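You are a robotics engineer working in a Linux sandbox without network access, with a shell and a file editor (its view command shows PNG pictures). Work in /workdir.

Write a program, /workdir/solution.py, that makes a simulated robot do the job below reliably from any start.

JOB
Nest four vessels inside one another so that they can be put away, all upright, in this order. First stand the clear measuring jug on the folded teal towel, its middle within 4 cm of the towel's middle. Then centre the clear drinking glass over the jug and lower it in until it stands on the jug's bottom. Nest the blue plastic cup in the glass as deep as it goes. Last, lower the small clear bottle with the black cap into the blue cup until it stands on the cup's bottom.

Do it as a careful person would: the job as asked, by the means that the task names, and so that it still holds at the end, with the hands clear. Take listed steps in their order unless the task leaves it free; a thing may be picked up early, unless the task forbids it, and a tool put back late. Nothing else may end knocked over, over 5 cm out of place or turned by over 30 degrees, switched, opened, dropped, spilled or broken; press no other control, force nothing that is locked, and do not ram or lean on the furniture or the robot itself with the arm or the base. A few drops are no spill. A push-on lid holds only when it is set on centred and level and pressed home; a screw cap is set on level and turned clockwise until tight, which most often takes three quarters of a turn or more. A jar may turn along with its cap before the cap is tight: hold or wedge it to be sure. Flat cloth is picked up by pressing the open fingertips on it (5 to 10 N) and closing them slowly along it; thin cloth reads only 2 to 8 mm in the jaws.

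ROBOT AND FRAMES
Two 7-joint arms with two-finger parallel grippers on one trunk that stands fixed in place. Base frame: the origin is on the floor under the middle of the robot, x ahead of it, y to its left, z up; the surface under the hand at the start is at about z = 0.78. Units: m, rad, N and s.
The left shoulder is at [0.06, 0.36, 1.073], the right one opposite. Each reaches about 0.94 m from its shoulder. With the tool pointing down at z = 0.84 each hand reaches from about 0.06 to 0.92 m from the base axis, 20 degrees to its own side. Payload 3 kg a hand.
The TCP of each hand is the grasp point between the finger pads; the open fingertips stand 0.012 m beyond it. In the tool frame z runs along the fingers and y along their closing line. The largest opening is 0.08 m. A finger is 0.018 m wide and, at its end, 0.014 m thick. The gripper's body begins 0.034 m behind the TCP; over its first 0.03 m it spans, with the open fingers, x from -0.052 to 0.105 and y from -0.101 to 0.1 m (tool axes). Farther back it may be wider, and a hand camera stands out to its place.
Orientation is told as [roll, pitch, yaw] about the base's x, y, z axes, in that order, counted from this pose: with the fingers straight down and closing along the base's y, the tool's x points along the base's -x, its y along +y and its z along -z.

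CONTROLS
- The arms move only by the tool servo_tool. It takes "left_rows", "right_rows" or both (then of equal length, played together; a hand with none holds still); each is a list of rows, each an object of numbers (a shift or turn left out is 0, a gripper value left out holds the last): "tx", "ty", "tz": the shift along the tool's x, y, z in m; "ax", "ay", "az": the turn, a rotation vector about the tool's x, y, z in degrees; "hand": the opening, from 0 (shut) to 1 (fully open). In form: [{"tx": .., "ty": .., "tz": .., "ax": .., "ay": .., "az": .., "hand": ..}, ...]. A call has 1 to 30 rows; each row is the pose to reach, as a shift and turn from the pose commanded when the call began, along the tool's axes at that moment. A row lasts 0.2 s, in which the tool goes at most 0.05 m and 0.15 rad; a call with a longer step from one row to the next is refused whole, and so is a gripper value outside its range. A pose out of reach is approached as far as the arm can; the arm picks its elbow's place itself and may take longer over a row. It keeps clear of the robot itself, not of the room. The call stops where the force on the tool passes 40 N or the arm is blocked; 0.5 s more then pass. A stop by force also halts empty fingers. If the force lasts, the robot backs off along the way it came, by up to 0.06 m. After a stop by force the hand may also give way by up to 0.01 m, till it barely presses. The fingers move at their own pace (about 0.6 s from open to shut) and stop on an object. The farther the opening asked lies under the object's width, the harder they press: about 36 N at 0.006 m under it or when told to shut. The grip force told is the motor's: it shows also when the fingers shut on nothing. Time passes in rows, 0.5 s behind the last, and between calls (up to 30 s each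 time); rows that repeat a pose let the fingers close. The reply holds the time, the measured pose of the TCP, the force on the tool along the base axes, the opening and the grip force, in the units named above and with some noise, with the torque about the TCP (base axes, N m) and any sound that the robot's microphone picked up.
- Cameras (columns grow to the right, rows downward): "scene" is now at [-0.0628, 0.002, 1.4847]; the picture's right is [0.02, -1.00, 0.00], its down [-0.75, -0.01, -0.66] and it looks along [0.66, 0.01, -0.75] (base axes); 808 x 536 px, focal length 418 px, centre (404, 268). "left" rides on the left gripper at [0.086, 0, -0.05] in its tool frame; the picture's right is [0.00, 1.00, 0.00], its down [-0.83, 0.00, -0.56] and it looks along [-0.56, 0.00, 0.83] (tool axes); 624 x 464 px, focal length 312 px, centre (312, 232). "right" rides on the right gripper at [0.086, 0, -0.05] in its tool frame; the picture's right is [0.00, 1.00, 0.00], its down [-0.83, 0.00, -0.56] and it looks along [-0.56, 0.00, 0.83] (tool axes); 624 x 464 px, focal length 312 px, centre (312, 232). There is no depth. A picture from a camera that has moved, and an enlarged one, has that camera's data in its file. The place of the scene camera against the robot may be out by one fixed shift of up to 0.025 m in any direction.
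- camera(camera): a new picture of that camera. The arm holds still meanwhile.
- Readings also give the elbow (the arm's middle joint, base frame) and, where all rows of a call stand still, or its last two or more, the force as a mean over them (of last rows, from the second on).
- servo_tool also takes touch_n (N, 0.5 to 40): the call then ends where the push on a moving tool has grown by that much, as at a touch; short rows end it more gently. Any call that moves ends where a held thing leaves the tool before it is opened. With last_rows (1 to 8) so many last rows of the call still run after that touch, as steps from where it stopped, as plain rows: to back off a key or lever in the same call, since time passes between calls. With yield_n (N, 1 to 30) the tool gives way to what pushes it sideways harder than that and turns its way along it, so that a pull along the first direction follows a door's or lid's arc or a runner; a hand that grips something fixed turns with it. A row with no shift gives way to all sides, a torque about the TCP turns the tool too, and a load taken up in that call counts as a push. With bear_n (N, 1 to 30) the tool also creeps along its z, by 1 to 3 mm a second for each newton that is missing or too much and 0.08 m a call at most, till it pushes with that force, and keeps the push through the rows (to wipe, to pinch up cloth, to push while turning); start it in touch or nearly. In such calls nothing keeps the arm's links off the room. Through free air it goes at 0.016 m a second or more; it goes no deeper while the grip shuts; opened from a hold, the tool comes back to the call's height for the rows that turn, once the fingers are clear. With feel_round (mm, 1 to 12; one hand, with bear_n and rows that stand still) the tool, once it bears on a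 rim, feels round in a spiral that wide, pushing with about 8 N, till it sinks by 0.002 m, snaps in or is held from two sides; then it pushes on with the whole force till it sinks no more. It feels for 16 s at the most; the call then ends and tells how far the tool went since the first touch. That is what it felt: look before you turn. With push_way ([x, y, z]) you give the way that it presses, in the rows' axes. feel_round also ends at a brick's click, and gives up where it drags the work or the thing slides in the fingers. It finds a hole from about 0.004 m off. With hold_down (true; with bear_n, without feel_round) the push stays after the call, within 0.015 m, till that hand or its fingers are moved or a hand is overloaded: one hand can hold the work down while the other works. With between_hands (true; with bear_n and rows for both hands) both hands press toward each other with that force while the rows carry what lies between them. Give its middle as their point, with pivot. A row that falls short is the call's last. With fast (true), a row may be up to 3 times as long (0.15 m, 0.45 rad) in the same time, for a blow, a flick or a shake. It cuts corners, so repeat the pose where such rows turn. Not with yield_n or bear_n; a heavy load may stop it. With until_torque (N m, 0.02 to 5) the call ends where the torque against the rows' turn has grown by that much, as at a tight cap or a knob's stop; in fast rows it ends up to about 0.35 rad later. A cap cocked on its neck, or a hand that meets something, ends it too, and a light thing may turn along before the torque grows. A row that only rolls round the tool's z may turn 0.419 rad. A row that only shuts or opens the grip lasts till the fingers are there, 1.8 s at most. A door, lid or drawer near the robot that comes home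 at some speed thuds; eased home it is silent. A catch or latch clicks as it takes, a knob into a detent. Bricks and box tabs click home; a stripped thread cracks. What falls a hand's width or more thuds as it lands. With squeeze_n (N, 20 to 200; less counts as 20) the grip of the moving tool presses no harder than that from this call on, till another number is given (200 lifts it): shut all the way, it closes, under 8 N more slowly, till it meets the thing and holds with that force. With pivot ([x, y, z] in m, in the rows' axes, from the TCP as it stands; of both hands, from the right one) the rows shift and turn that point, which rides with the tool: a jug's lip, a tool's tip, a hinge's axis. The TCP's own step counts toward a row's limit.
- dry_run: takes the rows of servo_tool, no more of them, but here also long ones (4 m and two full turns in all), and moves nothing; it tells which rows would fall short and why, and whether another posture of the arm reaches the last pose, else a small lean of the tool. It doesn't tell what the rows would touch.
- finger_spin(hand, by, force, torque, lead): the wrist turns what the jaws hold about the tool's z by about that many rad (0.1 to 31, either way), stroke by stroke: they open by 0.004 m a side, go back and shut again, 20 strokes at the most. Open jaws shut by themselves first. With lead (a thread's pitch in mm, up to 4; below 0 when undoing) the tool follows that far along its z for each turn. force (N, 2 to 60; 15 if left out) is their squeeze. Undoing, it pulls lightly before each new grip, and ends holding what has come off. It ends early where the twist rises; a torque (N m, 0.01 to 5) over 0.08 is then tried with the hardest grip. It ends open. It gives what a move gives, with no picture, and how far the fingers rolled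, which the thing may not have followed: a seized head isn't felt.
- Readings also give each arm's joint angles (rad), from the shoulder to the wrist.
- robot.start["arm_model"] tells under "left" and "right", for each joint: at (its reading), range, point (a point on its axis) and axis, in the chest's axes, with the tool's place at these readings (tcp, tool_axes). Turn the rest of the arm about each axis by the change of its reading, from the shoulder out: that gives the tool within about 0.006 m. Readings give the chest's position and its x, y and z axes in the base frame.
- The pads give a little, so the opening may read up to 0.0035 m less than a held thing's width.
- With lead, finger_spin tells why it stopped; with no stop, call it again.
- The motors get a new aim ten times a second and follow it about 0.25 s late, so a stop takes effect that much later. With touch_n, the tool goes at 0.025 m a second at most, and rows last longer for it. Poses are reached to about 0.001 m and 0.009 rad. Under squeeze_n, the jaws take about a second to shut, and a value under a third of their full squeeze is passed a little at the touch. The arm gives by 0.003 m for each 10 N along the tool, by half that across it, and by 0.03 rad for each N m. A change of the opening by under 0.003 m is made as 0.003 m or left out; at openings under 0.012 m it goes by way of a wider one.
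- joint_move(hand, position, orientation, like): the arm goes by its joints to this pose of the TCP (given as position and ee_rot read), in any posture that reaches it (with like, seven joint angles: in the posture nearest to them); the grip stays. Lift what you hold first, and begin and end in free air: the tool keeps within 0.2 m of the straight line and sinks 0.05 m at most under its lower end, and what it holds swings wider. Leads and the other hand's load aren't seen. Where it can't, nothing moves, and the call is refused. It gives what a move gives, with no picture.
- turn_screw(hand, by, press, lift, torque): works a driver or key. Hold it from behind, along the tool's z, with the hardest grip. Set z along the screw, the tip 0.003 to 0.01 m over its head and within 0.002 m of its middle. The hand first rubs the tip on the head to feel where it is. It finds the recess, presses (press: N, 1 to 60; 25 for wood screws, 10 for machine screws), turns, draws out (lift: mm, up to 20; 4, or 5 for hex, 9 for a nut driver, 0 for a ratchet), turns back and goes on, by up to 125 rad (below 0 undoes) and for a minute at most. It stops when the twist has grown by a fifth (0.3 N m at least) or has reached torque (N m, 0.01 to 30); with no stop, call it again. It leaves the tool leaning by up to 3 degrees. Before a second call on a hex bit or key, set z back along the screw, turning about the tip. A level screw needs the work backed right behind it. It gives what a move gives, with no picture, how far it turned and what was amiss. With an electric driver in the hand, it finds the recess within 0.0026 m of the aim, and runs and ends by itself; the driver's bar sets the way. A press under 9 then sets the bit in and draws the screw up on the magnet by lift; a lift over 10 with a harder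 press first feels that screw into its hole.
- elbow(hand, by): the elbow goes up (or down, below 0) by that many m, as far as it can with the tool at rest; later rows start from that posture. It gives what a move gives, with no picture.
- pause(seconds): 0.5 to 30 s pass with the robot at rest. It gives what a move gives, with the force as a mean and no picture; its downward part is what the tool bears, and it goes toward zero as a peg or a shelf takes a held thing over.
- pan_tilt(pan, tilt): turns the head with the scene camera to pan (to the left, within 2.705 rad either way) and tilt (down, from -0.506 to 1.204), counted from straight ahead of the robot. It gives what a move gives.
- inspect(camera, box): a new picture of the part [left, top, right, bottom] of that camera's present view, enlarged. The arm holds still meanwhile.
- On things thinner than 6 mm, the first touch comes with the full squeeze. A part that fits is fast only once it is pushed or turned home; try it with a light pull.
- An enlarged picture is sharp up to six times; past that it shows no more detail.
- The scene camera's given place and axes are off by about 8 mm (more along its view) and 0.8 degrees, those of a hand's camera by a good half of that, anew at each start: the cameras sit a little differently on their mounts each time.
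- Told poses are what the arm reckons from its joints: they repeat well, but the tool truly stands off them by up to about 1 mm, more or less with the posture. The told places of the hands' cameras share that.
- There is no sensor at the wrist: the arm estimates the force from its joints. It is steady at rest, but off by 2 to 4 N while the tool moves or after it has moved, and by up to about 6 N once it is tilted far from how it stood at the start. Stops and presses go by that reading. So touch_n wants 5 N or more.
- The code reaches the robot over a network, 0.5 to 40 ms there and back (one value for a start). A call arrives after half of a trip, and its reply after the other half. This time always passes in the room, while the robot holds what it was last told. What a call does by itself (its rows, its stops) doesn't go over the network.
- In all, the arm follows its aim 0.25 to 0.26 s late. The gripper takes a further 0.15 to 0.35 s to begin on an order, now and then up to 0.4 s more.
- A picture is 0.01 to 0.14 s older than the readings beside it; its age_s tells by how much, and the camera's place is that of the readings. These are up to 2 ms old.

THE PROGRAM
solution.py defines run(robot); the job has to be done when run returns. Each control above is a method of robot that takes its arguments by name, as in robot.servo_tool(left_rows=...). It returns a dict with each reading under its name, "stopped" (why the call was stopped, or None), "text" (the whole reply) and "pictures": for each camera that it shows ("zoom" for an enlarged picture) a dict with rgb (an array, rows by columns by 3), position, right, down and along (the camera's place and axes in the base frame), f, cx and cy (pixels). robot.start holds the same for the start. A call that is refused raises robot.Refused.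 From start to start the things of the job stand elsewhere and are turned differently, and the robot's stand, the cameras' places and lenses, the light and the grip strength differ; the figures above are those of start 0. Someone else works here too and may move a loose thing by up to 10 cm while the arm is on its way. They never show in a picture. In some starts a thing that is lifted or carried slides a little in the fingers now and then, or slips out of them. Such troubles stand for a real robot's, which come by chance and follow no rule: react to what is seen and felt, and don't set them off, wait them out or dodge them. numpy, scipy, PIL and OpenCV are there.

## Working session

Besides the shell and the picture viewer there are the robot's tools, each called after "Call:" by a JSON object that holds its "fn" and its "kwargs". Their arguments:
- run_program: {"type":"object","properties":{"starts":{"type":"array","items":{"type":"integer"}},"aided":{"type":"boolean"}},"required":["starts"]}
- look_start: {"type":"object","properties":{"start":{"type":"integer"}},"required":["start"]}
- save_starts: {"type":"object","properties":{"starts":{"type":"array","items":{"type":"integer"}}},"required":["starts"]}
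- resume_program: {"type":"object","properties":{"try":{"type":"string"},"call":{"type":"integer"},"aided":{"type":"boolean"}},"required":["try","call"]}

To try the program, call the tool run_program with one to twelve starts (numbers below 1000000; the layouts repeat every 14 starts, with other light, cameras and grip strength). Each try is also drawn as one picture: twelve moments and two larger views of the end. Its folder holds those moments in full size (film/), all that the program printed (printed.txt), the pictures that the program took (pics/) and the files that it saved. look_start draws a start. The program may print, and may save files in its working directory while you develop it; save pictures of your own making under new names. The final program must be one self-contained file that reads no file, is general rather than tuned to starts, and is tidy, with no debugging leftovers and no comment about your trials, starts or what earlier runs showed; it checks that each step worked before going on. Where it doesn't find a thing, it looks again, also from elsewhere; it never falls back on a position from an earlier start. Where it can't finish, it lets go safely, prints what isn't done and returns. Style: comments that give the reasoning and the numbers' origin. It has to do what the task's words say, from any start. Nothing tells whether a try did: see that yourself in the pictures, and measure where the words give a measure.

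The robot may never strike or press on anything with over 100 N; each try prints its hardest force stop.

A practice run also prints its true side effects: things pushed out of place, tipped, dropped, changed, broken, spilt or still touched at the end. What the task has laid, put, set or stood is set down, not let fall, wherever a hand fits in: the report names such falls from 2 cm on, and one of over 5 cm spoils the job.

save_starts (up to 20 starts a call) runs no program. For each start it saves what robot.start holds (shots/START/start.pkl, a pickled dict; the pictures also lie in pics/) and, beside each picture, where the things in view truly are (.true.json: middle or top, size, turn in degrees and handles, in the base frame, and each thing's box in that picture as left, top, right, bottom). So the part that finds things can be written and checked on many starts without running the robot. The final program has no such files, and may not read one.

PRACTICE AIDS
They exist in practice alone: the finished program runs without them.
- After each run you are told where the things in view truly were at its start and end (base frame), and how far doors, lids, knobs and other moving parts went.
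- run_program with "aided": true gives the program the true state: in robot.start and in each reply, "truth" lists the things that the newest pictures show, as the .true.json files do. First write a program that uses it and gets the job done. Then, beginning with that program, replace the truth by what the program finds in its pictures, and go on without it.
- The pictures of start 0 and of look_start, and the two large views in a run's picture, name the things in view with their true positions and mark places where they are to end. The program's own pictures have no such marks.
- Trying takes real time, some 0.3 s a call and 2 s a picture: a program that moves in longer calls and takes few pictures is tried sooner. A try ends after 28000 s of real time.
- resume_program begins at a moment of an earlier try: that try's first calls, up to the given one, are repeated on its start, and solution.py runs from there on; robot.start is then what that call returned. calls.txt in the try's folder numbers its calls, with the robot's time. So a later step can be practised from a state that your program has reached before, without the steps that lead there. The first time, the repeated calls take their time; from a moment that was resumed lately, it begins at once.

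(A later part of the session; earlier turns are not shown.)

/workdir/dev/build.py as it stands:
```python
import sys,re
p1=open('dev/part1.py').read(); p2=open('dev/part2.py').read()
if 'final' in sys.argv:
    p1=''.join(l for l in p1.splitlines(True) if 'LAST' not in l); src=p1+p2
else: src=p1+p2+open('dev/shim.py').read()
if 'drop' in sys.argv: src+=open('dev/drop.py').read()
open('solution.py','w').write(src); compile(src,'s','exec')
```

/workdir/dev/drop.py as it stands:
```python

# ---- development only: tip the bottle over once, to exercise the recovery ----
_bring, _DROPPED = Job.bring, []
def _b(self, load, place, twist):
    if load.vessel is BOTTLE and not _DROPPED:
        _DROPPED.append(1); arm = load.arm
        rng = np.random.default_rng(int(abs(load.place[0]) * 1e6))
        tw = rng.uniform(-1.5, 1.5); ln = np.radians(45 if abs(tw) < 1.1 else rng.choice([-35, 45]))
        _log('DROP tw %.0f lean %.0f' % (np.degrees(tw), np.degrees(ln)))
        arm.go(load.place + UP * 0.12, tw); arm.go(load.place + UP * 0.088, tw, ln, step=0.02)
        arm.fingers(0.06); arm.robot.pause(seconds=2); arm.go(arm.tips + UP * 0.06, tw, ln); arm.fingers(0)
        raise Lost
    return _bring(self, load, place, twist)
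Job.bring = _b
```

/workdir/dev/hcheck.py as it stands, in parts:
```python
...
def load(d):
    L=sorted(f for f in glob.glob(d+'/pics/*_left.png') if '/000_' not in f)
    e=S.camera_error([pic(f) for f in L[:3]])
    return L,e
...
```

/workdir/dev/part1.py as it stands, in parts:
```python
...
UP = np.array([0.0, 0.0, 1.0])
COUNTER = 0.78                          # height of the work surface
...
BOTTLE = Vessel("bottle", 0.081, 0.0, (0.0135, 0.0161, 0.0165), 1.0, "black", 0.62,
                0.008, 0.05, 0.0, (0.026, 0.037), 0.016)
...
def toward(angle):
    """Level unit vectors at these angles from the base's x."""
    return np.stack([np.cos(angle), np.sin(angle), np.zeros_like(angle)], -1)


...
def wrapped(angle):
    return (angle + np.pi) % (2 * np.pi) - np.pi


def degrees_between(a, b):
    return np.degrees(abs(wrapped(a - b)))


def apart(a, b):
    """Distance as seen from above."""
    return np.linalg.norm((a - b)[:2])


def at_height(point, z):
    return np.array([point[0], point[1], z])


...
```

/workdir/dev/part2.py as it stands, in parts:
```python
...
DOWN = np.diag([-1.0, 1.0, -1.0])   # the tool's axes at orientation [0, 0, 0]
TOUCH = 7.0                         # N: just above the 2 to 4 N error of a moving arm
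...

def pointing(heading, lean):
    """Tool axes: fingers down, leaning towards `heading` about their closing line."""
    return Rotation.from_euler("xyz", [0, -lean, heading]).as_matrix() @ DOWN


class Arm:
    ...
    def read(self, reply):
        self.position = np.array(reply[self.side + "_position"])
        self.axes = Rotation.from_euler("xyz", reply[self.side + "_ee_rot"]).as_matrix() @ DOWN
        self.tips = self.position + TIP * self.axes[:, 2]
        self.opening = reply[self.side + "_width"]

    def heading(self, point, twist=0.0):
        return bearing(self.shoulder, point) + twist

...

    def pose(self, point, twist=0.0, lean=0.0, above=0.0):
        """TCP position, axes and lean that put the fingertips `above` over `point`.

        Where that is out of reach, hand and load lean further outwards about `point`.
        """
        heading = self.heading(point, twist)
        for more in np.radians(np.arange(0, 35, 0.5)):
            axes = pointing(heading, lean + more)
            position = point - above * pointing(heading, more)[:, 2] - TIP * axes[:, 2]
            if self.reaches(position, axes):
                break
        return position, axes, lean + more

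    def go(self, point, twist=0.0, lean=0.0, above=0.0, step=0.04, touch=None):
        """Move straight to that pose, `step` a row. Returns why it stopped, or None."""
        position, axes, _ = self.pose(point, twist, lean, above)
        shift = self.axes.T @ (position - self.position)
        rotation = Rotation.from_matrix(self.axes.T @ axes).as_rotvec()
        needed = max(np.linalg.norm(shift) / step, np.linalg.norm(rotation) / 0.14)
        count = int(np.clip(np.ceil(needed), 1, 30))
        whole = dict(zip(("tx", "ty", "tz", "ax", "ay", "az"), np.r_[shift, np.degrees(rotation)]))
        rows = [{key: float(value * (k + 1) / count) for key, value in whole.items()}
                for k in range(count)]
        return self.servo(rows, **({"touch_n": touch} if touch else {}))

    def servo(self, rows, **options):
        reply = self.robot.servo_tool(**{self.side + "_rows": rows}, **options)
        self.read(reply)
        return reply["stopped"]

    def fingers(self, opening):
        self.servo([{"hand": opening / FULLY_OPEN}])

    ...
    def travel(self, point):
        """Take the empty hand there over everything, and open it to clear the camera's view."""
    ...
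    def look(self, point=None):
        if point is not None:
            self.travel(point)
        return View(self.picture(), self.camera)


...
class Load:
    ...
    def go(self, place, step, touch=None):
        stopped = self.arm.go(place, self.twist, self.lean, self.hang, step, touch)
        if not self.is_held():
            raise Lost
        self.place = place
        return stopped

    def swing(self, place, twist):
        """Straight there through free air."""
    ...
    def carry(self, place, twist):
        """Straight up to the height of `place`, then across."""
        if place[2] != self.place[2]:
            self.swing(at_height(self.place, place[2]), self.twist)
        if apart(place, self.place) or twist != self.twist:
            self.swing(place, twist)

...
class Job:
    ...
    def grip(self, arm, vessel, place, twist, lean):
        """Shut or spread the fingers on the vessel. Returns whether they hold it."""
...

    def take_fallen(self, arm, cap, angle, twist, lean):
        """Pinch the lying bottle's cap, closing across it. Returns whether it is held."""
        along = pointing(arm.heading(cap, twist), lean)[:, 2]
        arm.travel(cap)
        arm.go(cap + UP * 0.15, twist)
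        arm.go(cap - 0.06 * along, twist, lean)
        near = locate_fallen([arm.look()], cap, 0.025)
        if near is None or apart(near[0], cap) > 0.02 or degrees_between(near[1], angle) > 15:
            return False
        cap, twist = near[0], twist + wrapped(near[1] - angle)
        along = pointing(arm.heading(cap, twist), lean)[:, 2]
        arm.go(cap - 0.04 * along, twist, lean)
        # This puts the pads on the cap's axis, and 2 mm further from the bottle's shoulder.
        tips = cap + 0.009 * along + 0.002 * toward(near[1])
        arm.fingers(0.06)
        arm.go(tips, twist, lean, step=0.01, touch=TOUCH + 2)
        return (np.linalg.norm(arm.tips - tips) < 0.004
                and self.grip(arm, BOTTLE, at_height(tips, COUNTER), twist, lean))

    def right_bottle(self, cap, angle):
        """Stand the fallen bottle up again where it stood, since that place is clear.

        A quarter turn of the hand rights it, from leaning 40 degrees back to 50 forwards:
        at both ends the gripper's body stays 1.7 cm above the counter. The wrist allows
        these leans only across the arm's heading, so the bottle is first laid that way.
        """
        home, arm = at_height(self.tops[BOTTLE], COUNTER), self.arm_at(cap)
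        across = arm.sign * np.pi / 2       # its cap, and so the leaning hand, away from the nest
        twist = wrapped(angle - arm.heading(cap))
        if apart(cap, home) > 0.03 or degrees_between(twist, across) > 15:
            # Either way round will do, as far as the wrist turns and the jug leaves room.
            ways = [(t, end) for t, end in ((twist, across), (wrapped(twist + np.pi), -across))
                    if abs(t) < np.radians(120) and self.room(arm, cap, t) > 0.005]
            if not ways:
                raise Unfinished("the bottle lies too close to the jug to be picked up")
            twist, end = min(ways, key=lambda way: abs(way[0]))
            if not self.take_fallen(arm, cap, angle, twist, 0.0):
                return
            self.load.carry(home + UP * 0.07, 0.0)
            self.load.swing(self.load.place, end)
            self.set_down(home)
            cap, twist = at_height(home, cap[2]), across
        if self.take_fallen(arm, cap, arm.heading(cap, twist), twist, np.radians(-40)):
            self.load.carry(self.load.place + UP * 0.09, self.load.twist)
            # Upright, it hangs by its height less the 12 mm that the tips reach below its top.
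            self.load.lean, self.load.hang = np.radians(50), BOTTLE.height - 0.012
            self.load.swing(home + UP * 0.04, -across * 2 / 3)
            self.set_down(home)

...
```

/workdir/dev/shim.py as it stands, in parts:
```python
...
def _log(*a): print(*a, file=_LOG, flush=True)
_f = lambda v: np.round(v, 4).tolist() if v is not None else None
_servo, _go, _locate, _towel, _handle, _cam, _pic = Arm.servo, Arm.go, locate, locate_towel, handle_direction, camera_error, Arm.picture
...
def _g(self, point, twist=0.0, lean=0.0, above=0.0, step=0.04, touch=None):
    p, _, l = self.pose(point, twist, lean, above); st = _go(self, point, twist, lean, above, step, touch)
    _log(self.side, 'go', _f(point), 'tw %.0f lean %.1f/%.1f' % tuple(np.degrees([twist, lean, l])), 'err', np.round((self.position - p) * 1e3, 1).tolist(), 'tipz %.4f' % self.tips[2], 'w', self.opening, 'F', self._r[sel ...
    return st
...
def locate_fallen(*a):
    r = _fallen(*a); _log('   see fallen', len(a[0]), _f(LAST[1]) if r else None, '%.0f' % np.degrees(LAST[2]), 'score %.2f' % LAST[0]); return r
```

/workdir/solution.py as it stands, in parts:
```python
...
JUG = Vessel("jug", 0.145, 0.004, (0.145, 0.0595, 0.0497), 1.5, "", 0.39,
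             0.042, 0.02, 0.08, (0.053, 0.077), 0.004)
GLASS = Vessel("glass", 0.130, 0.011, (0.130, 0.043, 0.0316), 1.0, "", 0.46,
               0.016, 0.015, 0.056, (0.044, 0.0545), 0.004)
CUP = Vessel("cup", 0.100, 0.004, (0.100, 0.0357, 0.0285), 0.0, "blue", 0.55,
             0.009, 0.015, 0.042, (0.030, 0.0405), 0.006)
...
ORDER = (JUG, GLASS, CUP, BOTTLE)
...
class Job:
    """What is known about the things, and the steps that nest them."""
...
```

```bash
cd /workdir && python3 - <<'E'
f='dev/part2.py'; s=open(f).read()
def rep(old,new):
    global s
    assert s.count(old)==1,old; s=s.replace(old,new)
rep('''def pointing(heading, lean):
    """Tool axes: fingers down, leaning towards `heading` about their closing line."""
    return Rotation.from_euler("xyz", [0, -lean, heading]).as_matrix() @ DOWN
''','''def pointing(heading, lean, roll=0.0):
    """Tool axes: fingers down, leaning towards `heading` about their closing line, and then
    rolled so that they point to the left of it."""
    return Rotation.from_euler("yxz", [-lean, roll, heading]).as_matrix() @ DOWN
''')
rep("def pose(self, point, twist=0.0, lean=0.0, above=0.0):","def pose(self, point, twist=0.0, lean=0.0, above=0.0, roll=0.0):")
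rep("axes = pointing(heading, lean + more)","axes = pointing(heading, lean + more, roll)")
rep("def go(self, point, twist=0.0, lean=0.0, above=0.0, step=0.04, touch=None):","def go(self, point, twist=0.0, lean=0.0, above=0.0, step=0.04, touch=None, roll=0.0):")
rep("position, axes, _ = self.pose(point, twist, lean, above)","position, axes, _ = self.pose(point, twist, lean, above, roll)")
a=s.index("    def take_fallen("); b=s.index("    def right_bottle(")
s=s[:a]+'''    def take_fallen(self, arm, cap, angle, twist, lean):
        """Pinch the lying bottle's cap, closing across it, and draw back along the fingers.

        Returns whether it is held.
        """
        # It may have rolled beyond the reach of an upright hand. The hand then tilts away from
        # the shoulder, partly about its closing line and partly round the bottle.
        tilt = arm.pose(cap + 0.01 * toward(arm.heading(cap)))[2]
        lean, roll = lean + tilt * np.cos(twist), -tilt * np.sin(twist)
        along = pointing(arm.heading(cap, twist), lean, roll)[:, 2]
        arm.travel(cap)
        for back in (0.15, 0.06):
            arm.go(cap - back * along, twist, lean, roll=roll)
        near = locate_fallen([arm.look()], cap, 0.025)
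        if near is None or apart(near[0], cap) > 0.02 or degrees_between(near[1], angle) > 15:
            return False
        cap, twist = near[0], twist + wrapped(near[1] - angle)
        along = pointing(arm.heading(cap, twist), lean, roll)[:, 2]
        arm.go(cap - 0.04 * along, twist, lean, roll=roll)
        # This puts the pads on the cap's axis, and 2 mm further from the bottle's shoulder.
        tips = cap + 0.009 * along + 0.002 * toward(near[1])
        # Opened 6 mm a side, a rolled hand's lower finger stays above the counter.
        arm.fingers(0.045)
        arm.go(tips, twist, lean, step=0.01, touch=TOUCH + 2, roll=roll)
        held = (np.linalg.norm(arm.tips - tips) < 0.004
                and self.grip(arm, BOTTLE, at_height(tips, COUNTER), twist, lean))
        arm.go(tips - 0.07 * along, twist, lean, step=0.02, roll=roll)
        return held

'''+s[b:]
rep('''            self.load.carry(home + UP * 0.07, 0.0)
            self.load.swing(self.load.place, end)
''','''            for way in (0.0, end):
                self.load.swing(home + UP * 0.07, way)
''')
rep('''            self.load.carry(self.load.place + UP * 0.09, self.load.twist)
''','''            self.load.swing(self.load.place + UP * 0.09, self.load.twist)
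''')
open(f,'w').write(s)
f='dev/shim.py'; s=open(f).read()
rep("step=0.04, touch=None):\n    p, _, l = self.pose(point, twist, lean, above); st = _go(self, point, twist, lean, above, step, touch)","step=0.04, touch=None, roll=0.0):\n    p, _, l = self.pose(point, twist, lean, above, roll); st = _go(self, point, twist, lean, above, step, touch, roll)")
rep("'tw %.0f lean %.1f/%.1f' % tuple(np.degrees([twist, lean, l]))","'tw %.0f lean %.1f/%.1f%s' % (*np.degrees([twist, lean, l]), ' roll %.0f' % np.degrees(roll) if roll else '')")
open(f,'w').write(s)
E
python3 dev/build.py && awk 'length>100' dev/part2.py | wc -l
```

```text
0
```

Call:
{"fn": "run_program", "kwargs": {"starts": [82]}}

```text
start 82: the program ran to its end; ended at 275 s after 177 calls; force stops 0; side effects: none; picture: runs/035_start82/film.png
truly, at the start (base frame, m): measuring jug middle [0.695, 0.367, 0.852], turned -145.0 degrees; folded hand towel middle [0.799, 0.08, 0.807], turned 178.0 degrees; tooth glass middle [0.65, -0.18, 0.845], turned -11.0 degrees; plastic cup middle [0.749, -0.452, 0.83], turned 19.0 degrees; travel bottle middle [0.71, -0.35, 0.819], turned -180.0 degrees; travel bottle cap middle [0.71, -0.35, 0.854], turned 180.0 degrees
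truly, at the end (base frame, m): measuring jug middle [0.774, 0.071, 0.908], turned 162.0 degrees; folded hand towel middle [0.8, 0.08, 0.807], turned 178.0 degrees; tooth glass middle [0.787, 0.067, 0.904], turned 2.0 degrees; plastic cup middle [0.787, 0.067, 0.9], turned 57.0 degrees
truly, parts that move: dryer switch slides from 0 (shut) to 12 (open) mm: 0 at the start, 0 to 0 on the way, 0 at the end; left top drawer slides from 0 (shut) to 380 (open) mm: 0 at the start, 0 to 0 on the way, 0 at the end; toothbrush button slides from 0 (shut) to 2 (open) mm: -0 at the start, -0 to -0 on the way, -0 at the end; monday lid turns from 0 (shut) to 115 (open) degrees: -0 at the start, -0 to -0 on the way, -0 at the end; tuesday lid turns from 0 (shut) to 115 (open) degrees: -0 at the start, -0 to -0 on the way, -0 at the end; wednesday lid turns from 0 (shut) to 115 (open) degrees: -0 at the start, -0 to -0 on the way, -0 at the end; thursday lid turns from 0 (shut) to 115 (open) degrees: -0 at the start, -0 to -0 on the way, -0 at the end; friday lid turns from 0 (shut) to 115 (open) degrees: -0 at the start, -0 to -0 on the way, -0 at the end
The bottle slipped out of the fingers.
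Done: bottle in cup in glass in jug, on the towel.
```

```bash
cd /workdir && n=$(grep -n "see bottle" runs/035_start82/log.txt | sed -n 2p | cut -d: -f1); tail -n +$n runs/035_start82/log.txt | grep -v picture | cut -c1-190 | head -90
```

```text
   see bottle 1 0.13 [0.7082, -0.3492, 0.861] score 0.96
right go [0.7082, -0.3492, 0.906] tw 0 lean 13.0/13.0 err [0.4, -0.2, 0.2] tipz 0.9062 w 0.0799 F [0.6, -1.3, -0.6] t 136.3 
   see bottle 1 0.02 [0.7081, -0.3496, 0.861] score 0.92
right fingers 0.05 tipz 0.9059 -> 0.05 F [0.7, -1.3, -0.9] t 137.5 
right go [0.7081, -0.3496, 0.873] tw 0 lean 13.0/13.0 err [-0.6, 0.1, -0.8] tipz 0.8722 w 0.05 F [0.4, -1.1, -0.3] t 138.5 
right go [0.7081, -0.3496, 0.853] tw 0 lean 13.0/13.0 err [0.5, -0.1, -0.2] tipz 0.8528 w 0.05 F [-0.1, -1.8, -0.7] t 139.8 
   see bottle 1 0.02 [0.7071, -0.3493, 0.861] score 0.86
right fingers 0.0 tipz 0.8530 -> 0.0318 F [-0.1, -2.1, -0.7] t 141.0 
right go [0.7081, -0.3496, 1.002] tw 0 lean 13.0/13.0 err [0.3, 1.2, -58.9] tipz 1.0161 w 0.0 F [0.4, -1.9, -2.5] t 142.6 (right hand): the held thing left the tool; the commanded 
right go [0.7084, -0.3484, 1.03] tw -0 lean 12.8/12.8 err [-0.1, -0.1, 0.3] tipz 1.0303 w 0.0 F [0.1, -1.7, -3.3] t 143.6 
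right go [0.7861, 0.0664, 1.03] tw 0 lean 0.0/16.0 err [0.8, -0.6, 1.6] tipz 1.0316 w 0.0 F [0.6, -1.4, -1.3] t 147.2 
right fingers 0.08 tipz 1.0306 -> 0.0799 F [0.7, -1.2, 0.2] t 149.3 
right go [0.779, 0.0372, 1.08] tw 0 lean 0.0/14.0 err [0.2, -0.0, -0.4] tipz 1.0795 w 0.0799 F [-0.2, -0.8, -2.0] t 150.3 
   see jug 2 0.02 [0.786, 0.0663, 0.98] score 0.64
   handle 161
   see glass 2 0.025 [0.7865, 0.0668, 0.9691] score 0.79
   see glass 1 0.006 [0.787, 0.0667, 0.969] score 0.74
   see cup 2 0.025 [0.7896, 0.0694, 0.9454] score 0.87
   see cup 1 0.006 [0.7865, 0.0662, 0.95] score 0.78
   see bottle 2 0.025 None score 0.28
right go [0.7081, -0.3496, 1.03] tw 0 lean 0.0/0.0 err [1.1, -0.2, 0.0] tipz 1.0300 w 0.0799 F [-0.8, 0.7, 0.3] t 154.3 
   see bottle 1 0.13 None score 0.30
left go [0.62, 0.2, 1.16] tw 0 lean 0.0/0.0 err [-0.5, 0.4, 0.5] tipz 1.1605 w 0.0795 F [-0.2, 0.5, 0.6] t 157.0 
left go [0.62, 0.35, 1.16] tw 0 lean 0.0/0.0 err [0.5, -2.1, -0.1] tipz 1.1599 w 0.0795 F [-2.0, -0.6, 1.6] t 159.2 
left go [0.62, 0.5, 1.16] tw 0 lean 0.0/0.0 err [0.0, 0.7, -0.2] tipz 1.1598 w 0.0795 F [-0.8, -1.3, 1.1] t 160.7 
right go [0.62, -0.2, 1.16] tw 0 lean 0.0/0.0 err [-0.9, 1.1, 0.1] tipz 1.1601 w 0.0799 F [1.6, -0.4, -2.1] t 162.6 
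right go [0.62, -0.35, 1.16] tw 0 lean 0.0/0.0 err [0.5, -0.5, 0.6] tipz 1.1606 w 0.0799 F [0.0, -1.1, 0.2] t 164.0 
right go [0.62, -0.5, 1.16] tw 0 lean 0.0/0.0 err [0.3, -0.1, -0.6] tipz 1.1594 w 0.0799 F [-0.2, 0.6, 0.2] t 165.4 
   see bottle 6 (0.25, 0.7) None score 0.34
   see fallen 6 [0.7053, -0.4781, 0.804] 270 score 0.64
right go [0.7053, -0.4781, 1.03] tw 0 lean 0.0/0.0 err [-0.3, -0.2, 0.2] tipz 1.0302 w 0.0799 F [0.2, -1.4, 1.1] t 170.7 
right go [0.7053, -0.4781, 0.954] tw -80 lean 0.0/0.0 err [-0.5, 0.1, -0.7] tipz 0.9533 w 0.0799 F [2.1, 0.2, 0.3] t 173.3 
right go [0.7053, -0.4781, 0.864] tw -80 lean 0.0/0.0 err [0.5, 0.3, -0.1] tipz 0.8639 w 0.0799 F [1.0, -1.0, 0.7] t 174.4 
   see fallen 1 [0.7053, -0.4766, 0.804] 269 score 0.72
right go [0.7053, -0.4766, 0.844] tw -81 lean 0.0/0.0 err [0.1, 0.4, 0.8] tipz 0.8448 w 0.0799 F [1.7, -1.1, -0.8] t 175.7 
right fingers 0.045 tipz 0.8439 -> 0.0451 F [1.6, -0.7, -0.6] t 176.8 
right go [0.7053, -0.4786, 0.795] tw -81 lean 0.0/0.0 err [-0.3, 0.3, 0.1] tipz 0.7951 w 0.0451 F [0.8, 0.7, 0.1] t 179.3 
right fingers 0.0 tipz 0.7951 -> 0.0318 F [0.6, 0.7, 0.1] t 180.9 
right go [0.7053, -0.4786, 0.865] tw -81 lean 0.0/0.0 err [-0.1, -0.6, -0.2] tipz 0.8648 w 0.0318 F [0.5, -1.2, -2.3] t 182.3 
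right go [0.7081, -0.3496, 0.85] tw 0 lean 0.0/0.0 err [-0.2, 0.3, 0.3] tipz 0.8654 w 0.0318 F [0.6, -2.2, -0.8] t 185.2 
right go [0.7081, -0.3496, 0.85] tw -90 lean 0.0/0.0 err [0.2, -0.5, 0.1] tipz 0.8652 w 0.0318 F [1.5, -1.9, -1.4] t 188.2 
right go [0.7081, -0.3496, 0.814] tw -90 lean 0.0/0.0 err [-0.2, -0.0, 0.1] tipz 0.8292 w 0.0318 F [0.8, -1.5, 0.8] t 190.2 
right go [0.7081, -0.3496, 0.768] tw -90 lean 0.0/0.0 err [-0.0, -0.0, 11.9] tipz 0.7950 w 0.0318 F [1.0, -1.3, -0.7] t 193.7  (right hand): the force on the tool changed by as much as
right fingers 0.0358 tipz 0.7949 -> 0.0359 F [1.0, -1.2, -0.9] t 194.9 
right fingers 0.05 tipz 0.7949 -> 0.05 F [1.1, -1.1, -0.9] t 196.1 
right go [0.7081, -0.3496, 0.8249] tw -90 lean 0.3/0.3 err [0.1, 0.4, -0.7] tipz 0.8242 w 0.05 F [1.0, -1.2, 0.2] t 197.4 
right go [0.7082, -0.3492, 1.03] tw -90 lean 0.3/0.3 err [-1.1, -0.8, 0.5] tipz 1.0305 w 0.05 F [1.5, -0.1, -0.8] t 199.4 
right go [0.7081, -0.3496, 1.03] tw 0 lean 0.0/0.0 err [-0.5, -0.3, 0.2] tipz 1.0302 w 0.05 F [1.7, 0.0, -0.8] t 202.3 
right fingers 0.08 tipz 1.0302 -> 0.0799 F [1.5, 0.2, -0.9] t 203.4 
right go [0.7097, -0.446, 0.9189] tw -90 lean -40.0/-40.0 err [1.3, 0.7, -0.1] tipz 0.9188 w 0.0799 F [-2.2, 0.1, -0.5] t 206.6 
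right go [0.7087, -0.3881, 0.85] tw -90 lean -40.0/-40.0 err [-0.3, -0.3, 0.4] tipz 0.8504 w 0.0799 F [-1.8, -0.4, -0.9] t 207.7 
   see fallen 1 [0.7081, -0.3486, 0.804] 270 score 0.66
right go [0.7082, -0.3743, 0.8346] tw -91 lean -40.0/-40.0 err [-0.1, 0.2, -0.5] tipz 0.8341 w 0.0799 F [-2.9, -0.1, -0.5] t 209.0 
right fingers 0.045 tipz 0.8339 -> 0.0451 F [-2.4, 0.5, -1.1] t 210.3 
right go [0.7081, -0.3448, 0.7971] tw -91 lean -40.0/-40.0 err [-0.1, 0.3, 0.2] tipz 0.7973 w 0.0451 F [-2.9, 0.0, 1.0] t 212.8 
right fingers 0.0 tipz 0.7969 -> 0.0322 F [-2.8, 0.2, 0.2] t 214.4 
right go [0.7082, -0.3898, 0.8507] tw -91 lean -40.0/-40.0 err [-0.3, 0.9, -0.0] tipz 0.8507 w 0.0322 F [-2.6, -1.1, -2.5] t 215.8 
right go [0.7081, -0.3448, 0.87] tw -91 lean -40.0/-40.0 err [-0.4, -0.0, 0.3] tipz 0.8873 w 0.0322 F [-2.9, -1.3, -0.8] t 216.8 
right go [0.7081, -0.3496, 0.82] tw 60 lean 50.0/50.0 err [0.1, -0.5, -0.1] tipz 0.8889 w 0.0322 F [-4.2, -0.3, -2.9] t 221.4 
right go [0.7081, -0.3496, 0.768] tw 60 lean 50.0/50.0 err [0.7, -0.0, 12.0] tipz 0.8490 w 0.0322 F [-1.4, -0.1, -1.0] t 225.1  (right hand): the force on the tool changed by as much as
right fingers 0.0362 tipz 0.8490 -> 0.0363 F [-1.3, 0.1, -1.3] t 226.4 
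right fingers 0.05 tipz 0.8490 -> 0.0503 F [-1.4, 0.1, -1.3] t 227.3 
right go [0.7088, -0.3496, 0.879] tw 60 lean 50.0/50.0 err [-0.6, -0.0, -0.5] tipz 0.8785 w 0.0503 F [-2.8, -1.6, -2.0] t 228.6 
right go [0.7082, -0.3496, 1.03] tw 60 lean 50.0/50.0 err [-0.5, 0.0, 0.2] tipz 1.0302 w 0.0503 F [-3.3, -0.8, -4.0] t 230.4 
right go [0.7081, -0.3496, 1.03] tw 0 lean 0.0/0.0 err [-0.7, 0.2, 0.0] tipz 1.0300 w 0.0503 F [2.0, -1.1, -1.5] t 232.9 
right fingers 0.08 tipz 1.0300 -> 0.0799 F [2.0, -1.4, -1.5] t 234.1 
   see bottle 1 0.13 [0.7043, -0.355, 0.861] score 0.96
right go [0.7043, -0.355, 0.906] tw 0 lean 13.0/13.0 err [0.8, 0.2, 0.5] tipz 0.9065 w 0.0799 F [-1.1, -2.0, 0.0] t 235.6 
   see bottle 1 0.02 [0.704, -0.355, 0.861] score 0.91
right fingers 0.05 tipz 0.9060 -> 0.05 F [-0.7, -2.2, -0.3] t 236.8 
right go [0.704, -0.355, 0.873] tw 0 lean 13.0/13.0 err [0.0, 0.1, 0.2] tipz 0.8732 w 0.05 F [-0.2, -1.9, 0.3] t 237.8 
right go [0.704, -0.355, 0.853] tw 0 lean 13.0/13.0 err [0.3, 0.0, 0.2] tipz 0.8532 w 0.05 F [1.2, -1.4, 0.9] t 239.1 
   see bottle 1 0.02 [0.7031, -0.3552, 0.861] score 0.87
right fingers 0.0 tipz 0.8532 -> 0.0318 F [0.7, -1.0, 0.6] t 240.9 
right go [0.704, -0.355, 1.002] tw 0 lean 13.0/13.0 err [-1.8, 0.0, 0.0] tipz 1.0752 w 0.0318 F [-0.2, -1.8, -2.3] t 243.0 
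right go [0.7865, 0.0662, 1.002] tw 0 lean 13.0/17.5 err [3.4, -2.4, 2.0] tipz 1.0770 w 0.0318 F [-1.0, -2.3, -2.6] t 246.6 
   see jug 1 0.015 [0.786, 0.0665, 0.98] score 0.55
right go [0.7865, 0.0662, 0.888] tw 0 lean 13.0/13.0 err [-1.1, 1.2, -0.1] tipz 0.9611 w 0.0318 F [0.3, -2.6, -0.5] t 251.9 
right go [0.7865, 0.0662, 0.842] tw 0 lean 13.0/13.0 err [0.4, 0.6, 29.0] tipz 0.9442 w 0.0318 F [0.8, -2.2, -0.2] t 254.3  (right hand): the force on the tool changed by as much as
right fingers 0.0 tipz 0.9457 -> 0.0318 F [0.4, -2.3, -1.9] t 255.1 
right fingers 0.042 tipz 0.9480 -> 0.0374 F [1.6, -2.4, 0.8] t 260.6 
right fingers 0.02 tipz 0.9467 -> 0.0204 F [1.1, -2.4, -1.1] t 262.1 
right go [0.7857, 0.066, 0.9767] tw 0 lean 12.8/13.8 err [0.3, 0.2, 0.2] tipz 0.9770 w 0.0204 F [-1.0, -1.7, -2.5] t 263.4 
right go [0.786, 0.0662, 1.03] tw 0 lean 12.8/16.3 err [-0.1, -0.0, -0.7] tipz 1.0293 w 0.0204 F [-0.5, -1.5, -1.3] t 264.4 
right go [0.786, 0.0663, 1.03] tw 0 lean 0.0/16.0 err [-0.5, 0.1, -0.2] tipz 1.0298 w 0.0204 F [-0.3, -2.1, -1.3] t 265.1 
right fingers 0.08 tipz 1.0300 -> 0.0795 F [0.2, -1.7, -1.3] t 266.5 
right go [0.7789, 0.0372, 1.08] tw 0 lean 0.0/14.0 err [0.3, 0.5, -0.3] tipz 1.0797 w 0.0795 F [-0.5, -0.9, -1.0] t 267.6 
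   see jug 2 0.02 [0.7859, 0.0666, 0.98] score 0.64
   handle 161
   see glass 2 0.025 [0.7859, 0.0668, 0.9693] score 0.78
```

```bash
cd /workdir && cat > dev/resume82.py <<'E'

# ---- development only: take up a try whose first three vessels are nested ----
_survey = Job.survey
def _sv(self, vessels):
    if vessels is not ORDER: return _survey(self, vessels)
    _survey(self, [])
    self.nester, self.handle, self.standing = self.arms[1], np.radians(163), 3
    self.tops = {JUG: np.array([0.786, 0.066, 0.98]), GLASS: np.array([0.787, 0.065, 0.969]),
                 CUP: np.array([0.787, 0.065, 0.95]), BOTTLE: np.array([0.708, -0.35, 0.861])}
Job.survey = _sv
E
python3 dev/build.py && cat dev/resume82.py >> solution.py
```

```text
(no output)
```

Call:
{"fn": "resume_program", "kwargs": {"try": "034_start82", "call": 105}}

```text
start 82: the program ran to its end; ended at 296 s after 87 calls; force stops 0; side effects: none; picture: runs/036_start82/film.png
truly, at the start (base frame, m): measuring jug middle [0.695, 0.367, 0.852], turned -145.0 degrees; folded hand towel middle [0.799, 0.08, 0.807], turned 178.0 degrees; tooth glass middle [0.65, -0.18, 0.845], turned -11.0 degrees; plastic cup middle [0.749, -0.452, 0.83], turned 19.0 degrees; travel bottle middle [0.71, -0.35, 0.819], turned -180.0 degrees; travel bottle cap middle [0.71, -0.35, 0.854], turned 180.0 degrees
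truly, at the end (base frame, m): measuring jug middle [0.775, 0.071, 0.908], turned 163.0 degrees; folded hand towel middle [0.8, 0.08, 0.807], turned 178.0 degrees; tooth glass middle [0.786, 0.065, 0.904], turned -2.0 degrees; plastic cup middle [0.786, 0.065, 0.9], turned 43.0 degrees
truly, parts that move: dryer switch slides from 0 (shut) to 12 (open) mm: 0 at the start, 0 to 0 on the way, 0 at the end; left top drawer slides from 0 (shut) to 380 (open) mm: 0 at the start, 0 to 0 on the way, 0 at the end; monday lid turns from 0 (shut) to 115 (open) degrees: -0 at the start, -0 to -0 on the way, -0 at the end; tuesday lid turns from 0 (shut) to 115 (open) degrees: -0 at the start, -0 to -0 on the way, 0 at the end; wednesday lid turns from 0 (shut) to 115 (open) degrees: -0 at the start, -0 to -0 on the way, -0 at the end; thursday lid turns from 0 (shut) to 115 (open) degrees: -0 at the start, -0 to -0 on the way, -0 at the end; friday lid turns from 0 (shut) to 115 (open) degrees: -0 at the start, -0 to -0 on the way, -0 at the end; saturday lid turns from 0 (shut) to 115 (open) degrees: -0 at the start, -0 to -0 on the way, -0 at the end
Done: bottle in cup in glass in jug, on the towel.
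```

```bash
cd /workdir && n=$(grep -n "see fallen" runs/036_start82/log.txt | sed -n 1p | cut -d: -f1); tail -n +$n runs/036_start82/log.txt | grep -v picture | cut -c1-170 | head -18; ls runs/036_start82/pics | grep png | tr '\n' ' '; python3 - <<'E'
import cv2,glob,numpy as np,json
fs=[f for f in sorted(glob.glob('/workdir/runs/036_start82/pics/*right.png'))]
near=[f for f in fs if json.load(open(f[:-4]+'.json'))['position'][2]<0.95]
print(near)
cv2.imwrite('/tmp/m2.png',np.hstack([cv2.imread(near[0]),cv2.imread(fs[-2])]))
E
```

```text
   see fallen 6 [0.8963, -0.2358, 0.804] 92 score 0.56
right go [0.8963, -0.2358, 1.03] tw 0 lean 0.0/17.0 err [1.3, -2.0, -0.9] tipz 1.0291 w 0.0799 F [0.7, -1.7, -1.6] t 192.7 
right go [0.8517, -0.2425, 0.9471] tw 84 lean 2.0/2.0 roll -17 err [0.1, -1.1, -0.9] tipz 0.9462 w 0.0799 F [0.6, -1.1, -0.1] t 196.2 
right go [0.8784, -0.2385, 0.8612] tw 84 lean 2.0/2.0 roll -17 err [-0.2, 0.3, 0.5] tipz 0.8618 w 0.0799 F [-0.6, -2.2, -0.2] t 197.3 
   see fallen 1 [0.8939, -0.2386, 0.804] 93 score 0.71
right go [0.8821, -0.2405, 0.8421] tw 85 lean 2.0/2.0 roll -17 err [0.7, -0.9, -0.1] tipz 0.8420 w 0.0799 F [-1.3, -2.1, -0.2] t 198.4 
right fingers 0.045 tipz 0.8427 -> 0.0451 F [-0.4, -1.8, -0.4] t 200.3 
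right go [0.8965, -0.2361, 0.7954] tw 85 lean 2.0/2.0 roll -17 err [-0.8, 0.1, 0.5] tipz 0.7960 w 0.0451 F [0.0, -0.7, -1.4] t 202.9 
right fingers 0.0 tipz 0.7956 -> 0.0318 F [-0.2, -0.7, -1.5] t 204.5 
right go [0.8757, -0.2396, 0.8622] tw 85 lean 2.0/2.0 roll -17 err [0.4, -0.0, -0.4] tipz 0.8617 w 0.0318 F [0.0, -1.3, -2.8] t 205.9 
right go [0.708, -0.35, 0.85] tw 0 lean 2.0/2.0 err [-0.2, 0.7, -0.2] tipz 0.8654 w 0.0318 F [0.9, -0.3, -1.3] t 208.8 
right go [0.708, -0.35, 0.85] tw -90 lean 2.0/2.0 err [-0.1, 0.1, 0.0] tipz 0.8656 w 0.0318 F [1.2, -0.8, -1.2] t 211.8 
right go [0.708, -0.35, 0.814] tw -90 lean 2.0/2.0 err [0.4, 0.6, -0.1] tipz 0.8295 w 0.0318 F [1.7, -1.8, -0.1] t 213.9 
right go [0.708, -0.35, 0.768] tw -90 lean 2.0/2.0 err [0.0, -0.6, 12.5] tipz 0.7961 w 0.0318 F [1.4, -2.3, 1.8] t 217.2  (right hand): the force on the tool changed by a
right fingers 0.0358 tipz 0.7961 -> 0.0359 F [1.2, -2.0, 1.6] t 218.5 
right fingers 0.05 tipz 0.7961 -> 0.05 F [1.3, -1.9, 1.4] t 219.6 
right go [0.7081, -0.3505, 0.8261] tw -90 lean 2.1/2.1 err [-0.2, -0.2, -0.2] tipz 0.8259 w 0.05 F [-0.4, -1.5, -1.3] t 221.0 
right go [0.7077, -0.3507, 1.03] tw -90 lean 2.1/2.1 err [-0.8, 0.6, 0.1] tipz 1.0301 w 0.05 F [2.5, -1.3, -1.8] t 222.9 
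126_right.png 128_left.png 131_left.png 133_left.png 135_right.png 137_right.png 139_right.png 142_right.png 144_left.png 146_left.png 148_left.png 150_right.png 153_right.png 155_right.png 160_right.png 180_right.png 197_right.png 199_right.png 204_right.png 208_right.png 219_right.png 221_right.png ['/workdir/runs/036_start82/pics/160_right.png', '/workdir/runs/036_start82/pics/199_right.png', '/workdir/runs/036_start82/pics/204_right.png']
```

View /tmp/m2.png

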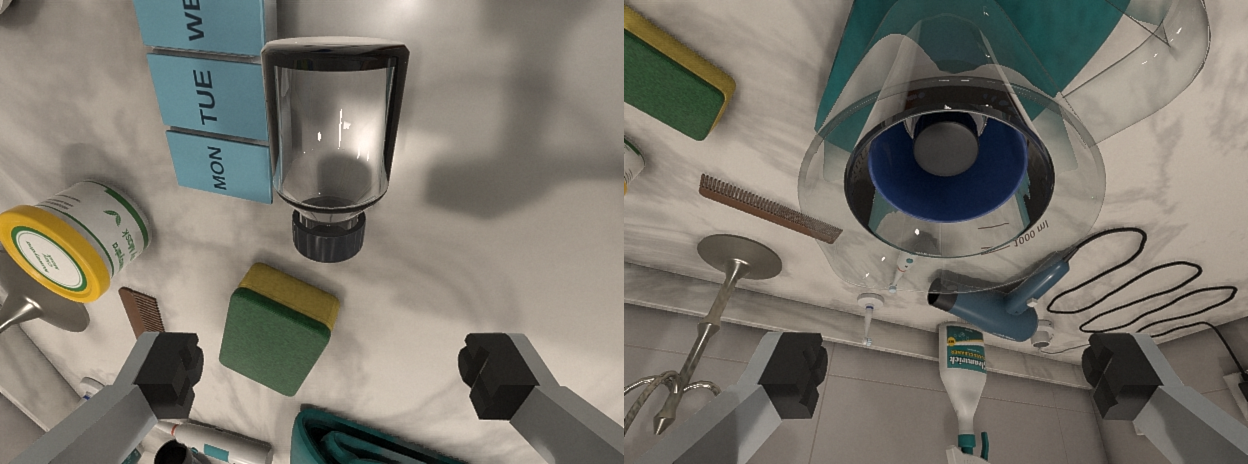

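```bash
cd /workdir && cat > dev/drop.py <<'E'

# ---- development only: drop or tip the bottle once, to exercise the recovery ----
_bring, _DROPPED = Job.bring, []
def _b(self, load, place, twist):
    if load.vessel is BOTTLE and not _DROPPED:
        _DROPPED.append(1); arm = load.arm
        rng = np.random.default_rng(int(abs(load.place[0]) * 1e6))
        if rng.random() < 0.45:
            h = rng.uniform(0.1, 0.16); ln = load.lean + np.radians(rng.uniform(8, 20)); tw = rng.uniform(-1.4, 1.4)
            _log('DROP from %.2f tw %.0f lean %.0f' % (h, np.degrees(tw), np.degrees(ln)))
            arm.go(load.place + UP * (h + 0.073), tw, ln)
        else:
            p = np.array([rng.uniform(0.81, 0.85), rng.uniform(-0.5, -0.25), COUNTER + 0.088])
            tw = rng.choice([-1, 1]) * rng.uniform(1.25, 1.75); ln = np.radians(42)
            roll = next(r for r in -np.sign(tw) * np.radians(np.arange(4, 40)) if abs(arm.pose(p, tw, ln, 0, r)[2] - ln) < 1e-6)
            _log('DROP far', _f(p), 'tw %.0f roll %.0f' % (np.degrees(tw), np.degrees(roll)))
            arm.go(load.place + UP * 0.16, 0); arm.go(p + UP * 0.06, tw, ln, roll=roll); arm.go(p, tw, ln, step=0.02, roll=roll)
        arm.fingers(0.06); arm.robot.pause(seconds=2); arm.servo([{"tz": -0.03}, {"tz": -0.06}, {"tz": -0.09}]); arm.fingers(0)
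        raise Lost
    return _bring(self, load, place, twist)
Job.bring = _b
E
python3 dev/build.py drop
```

```text
(no output)
```

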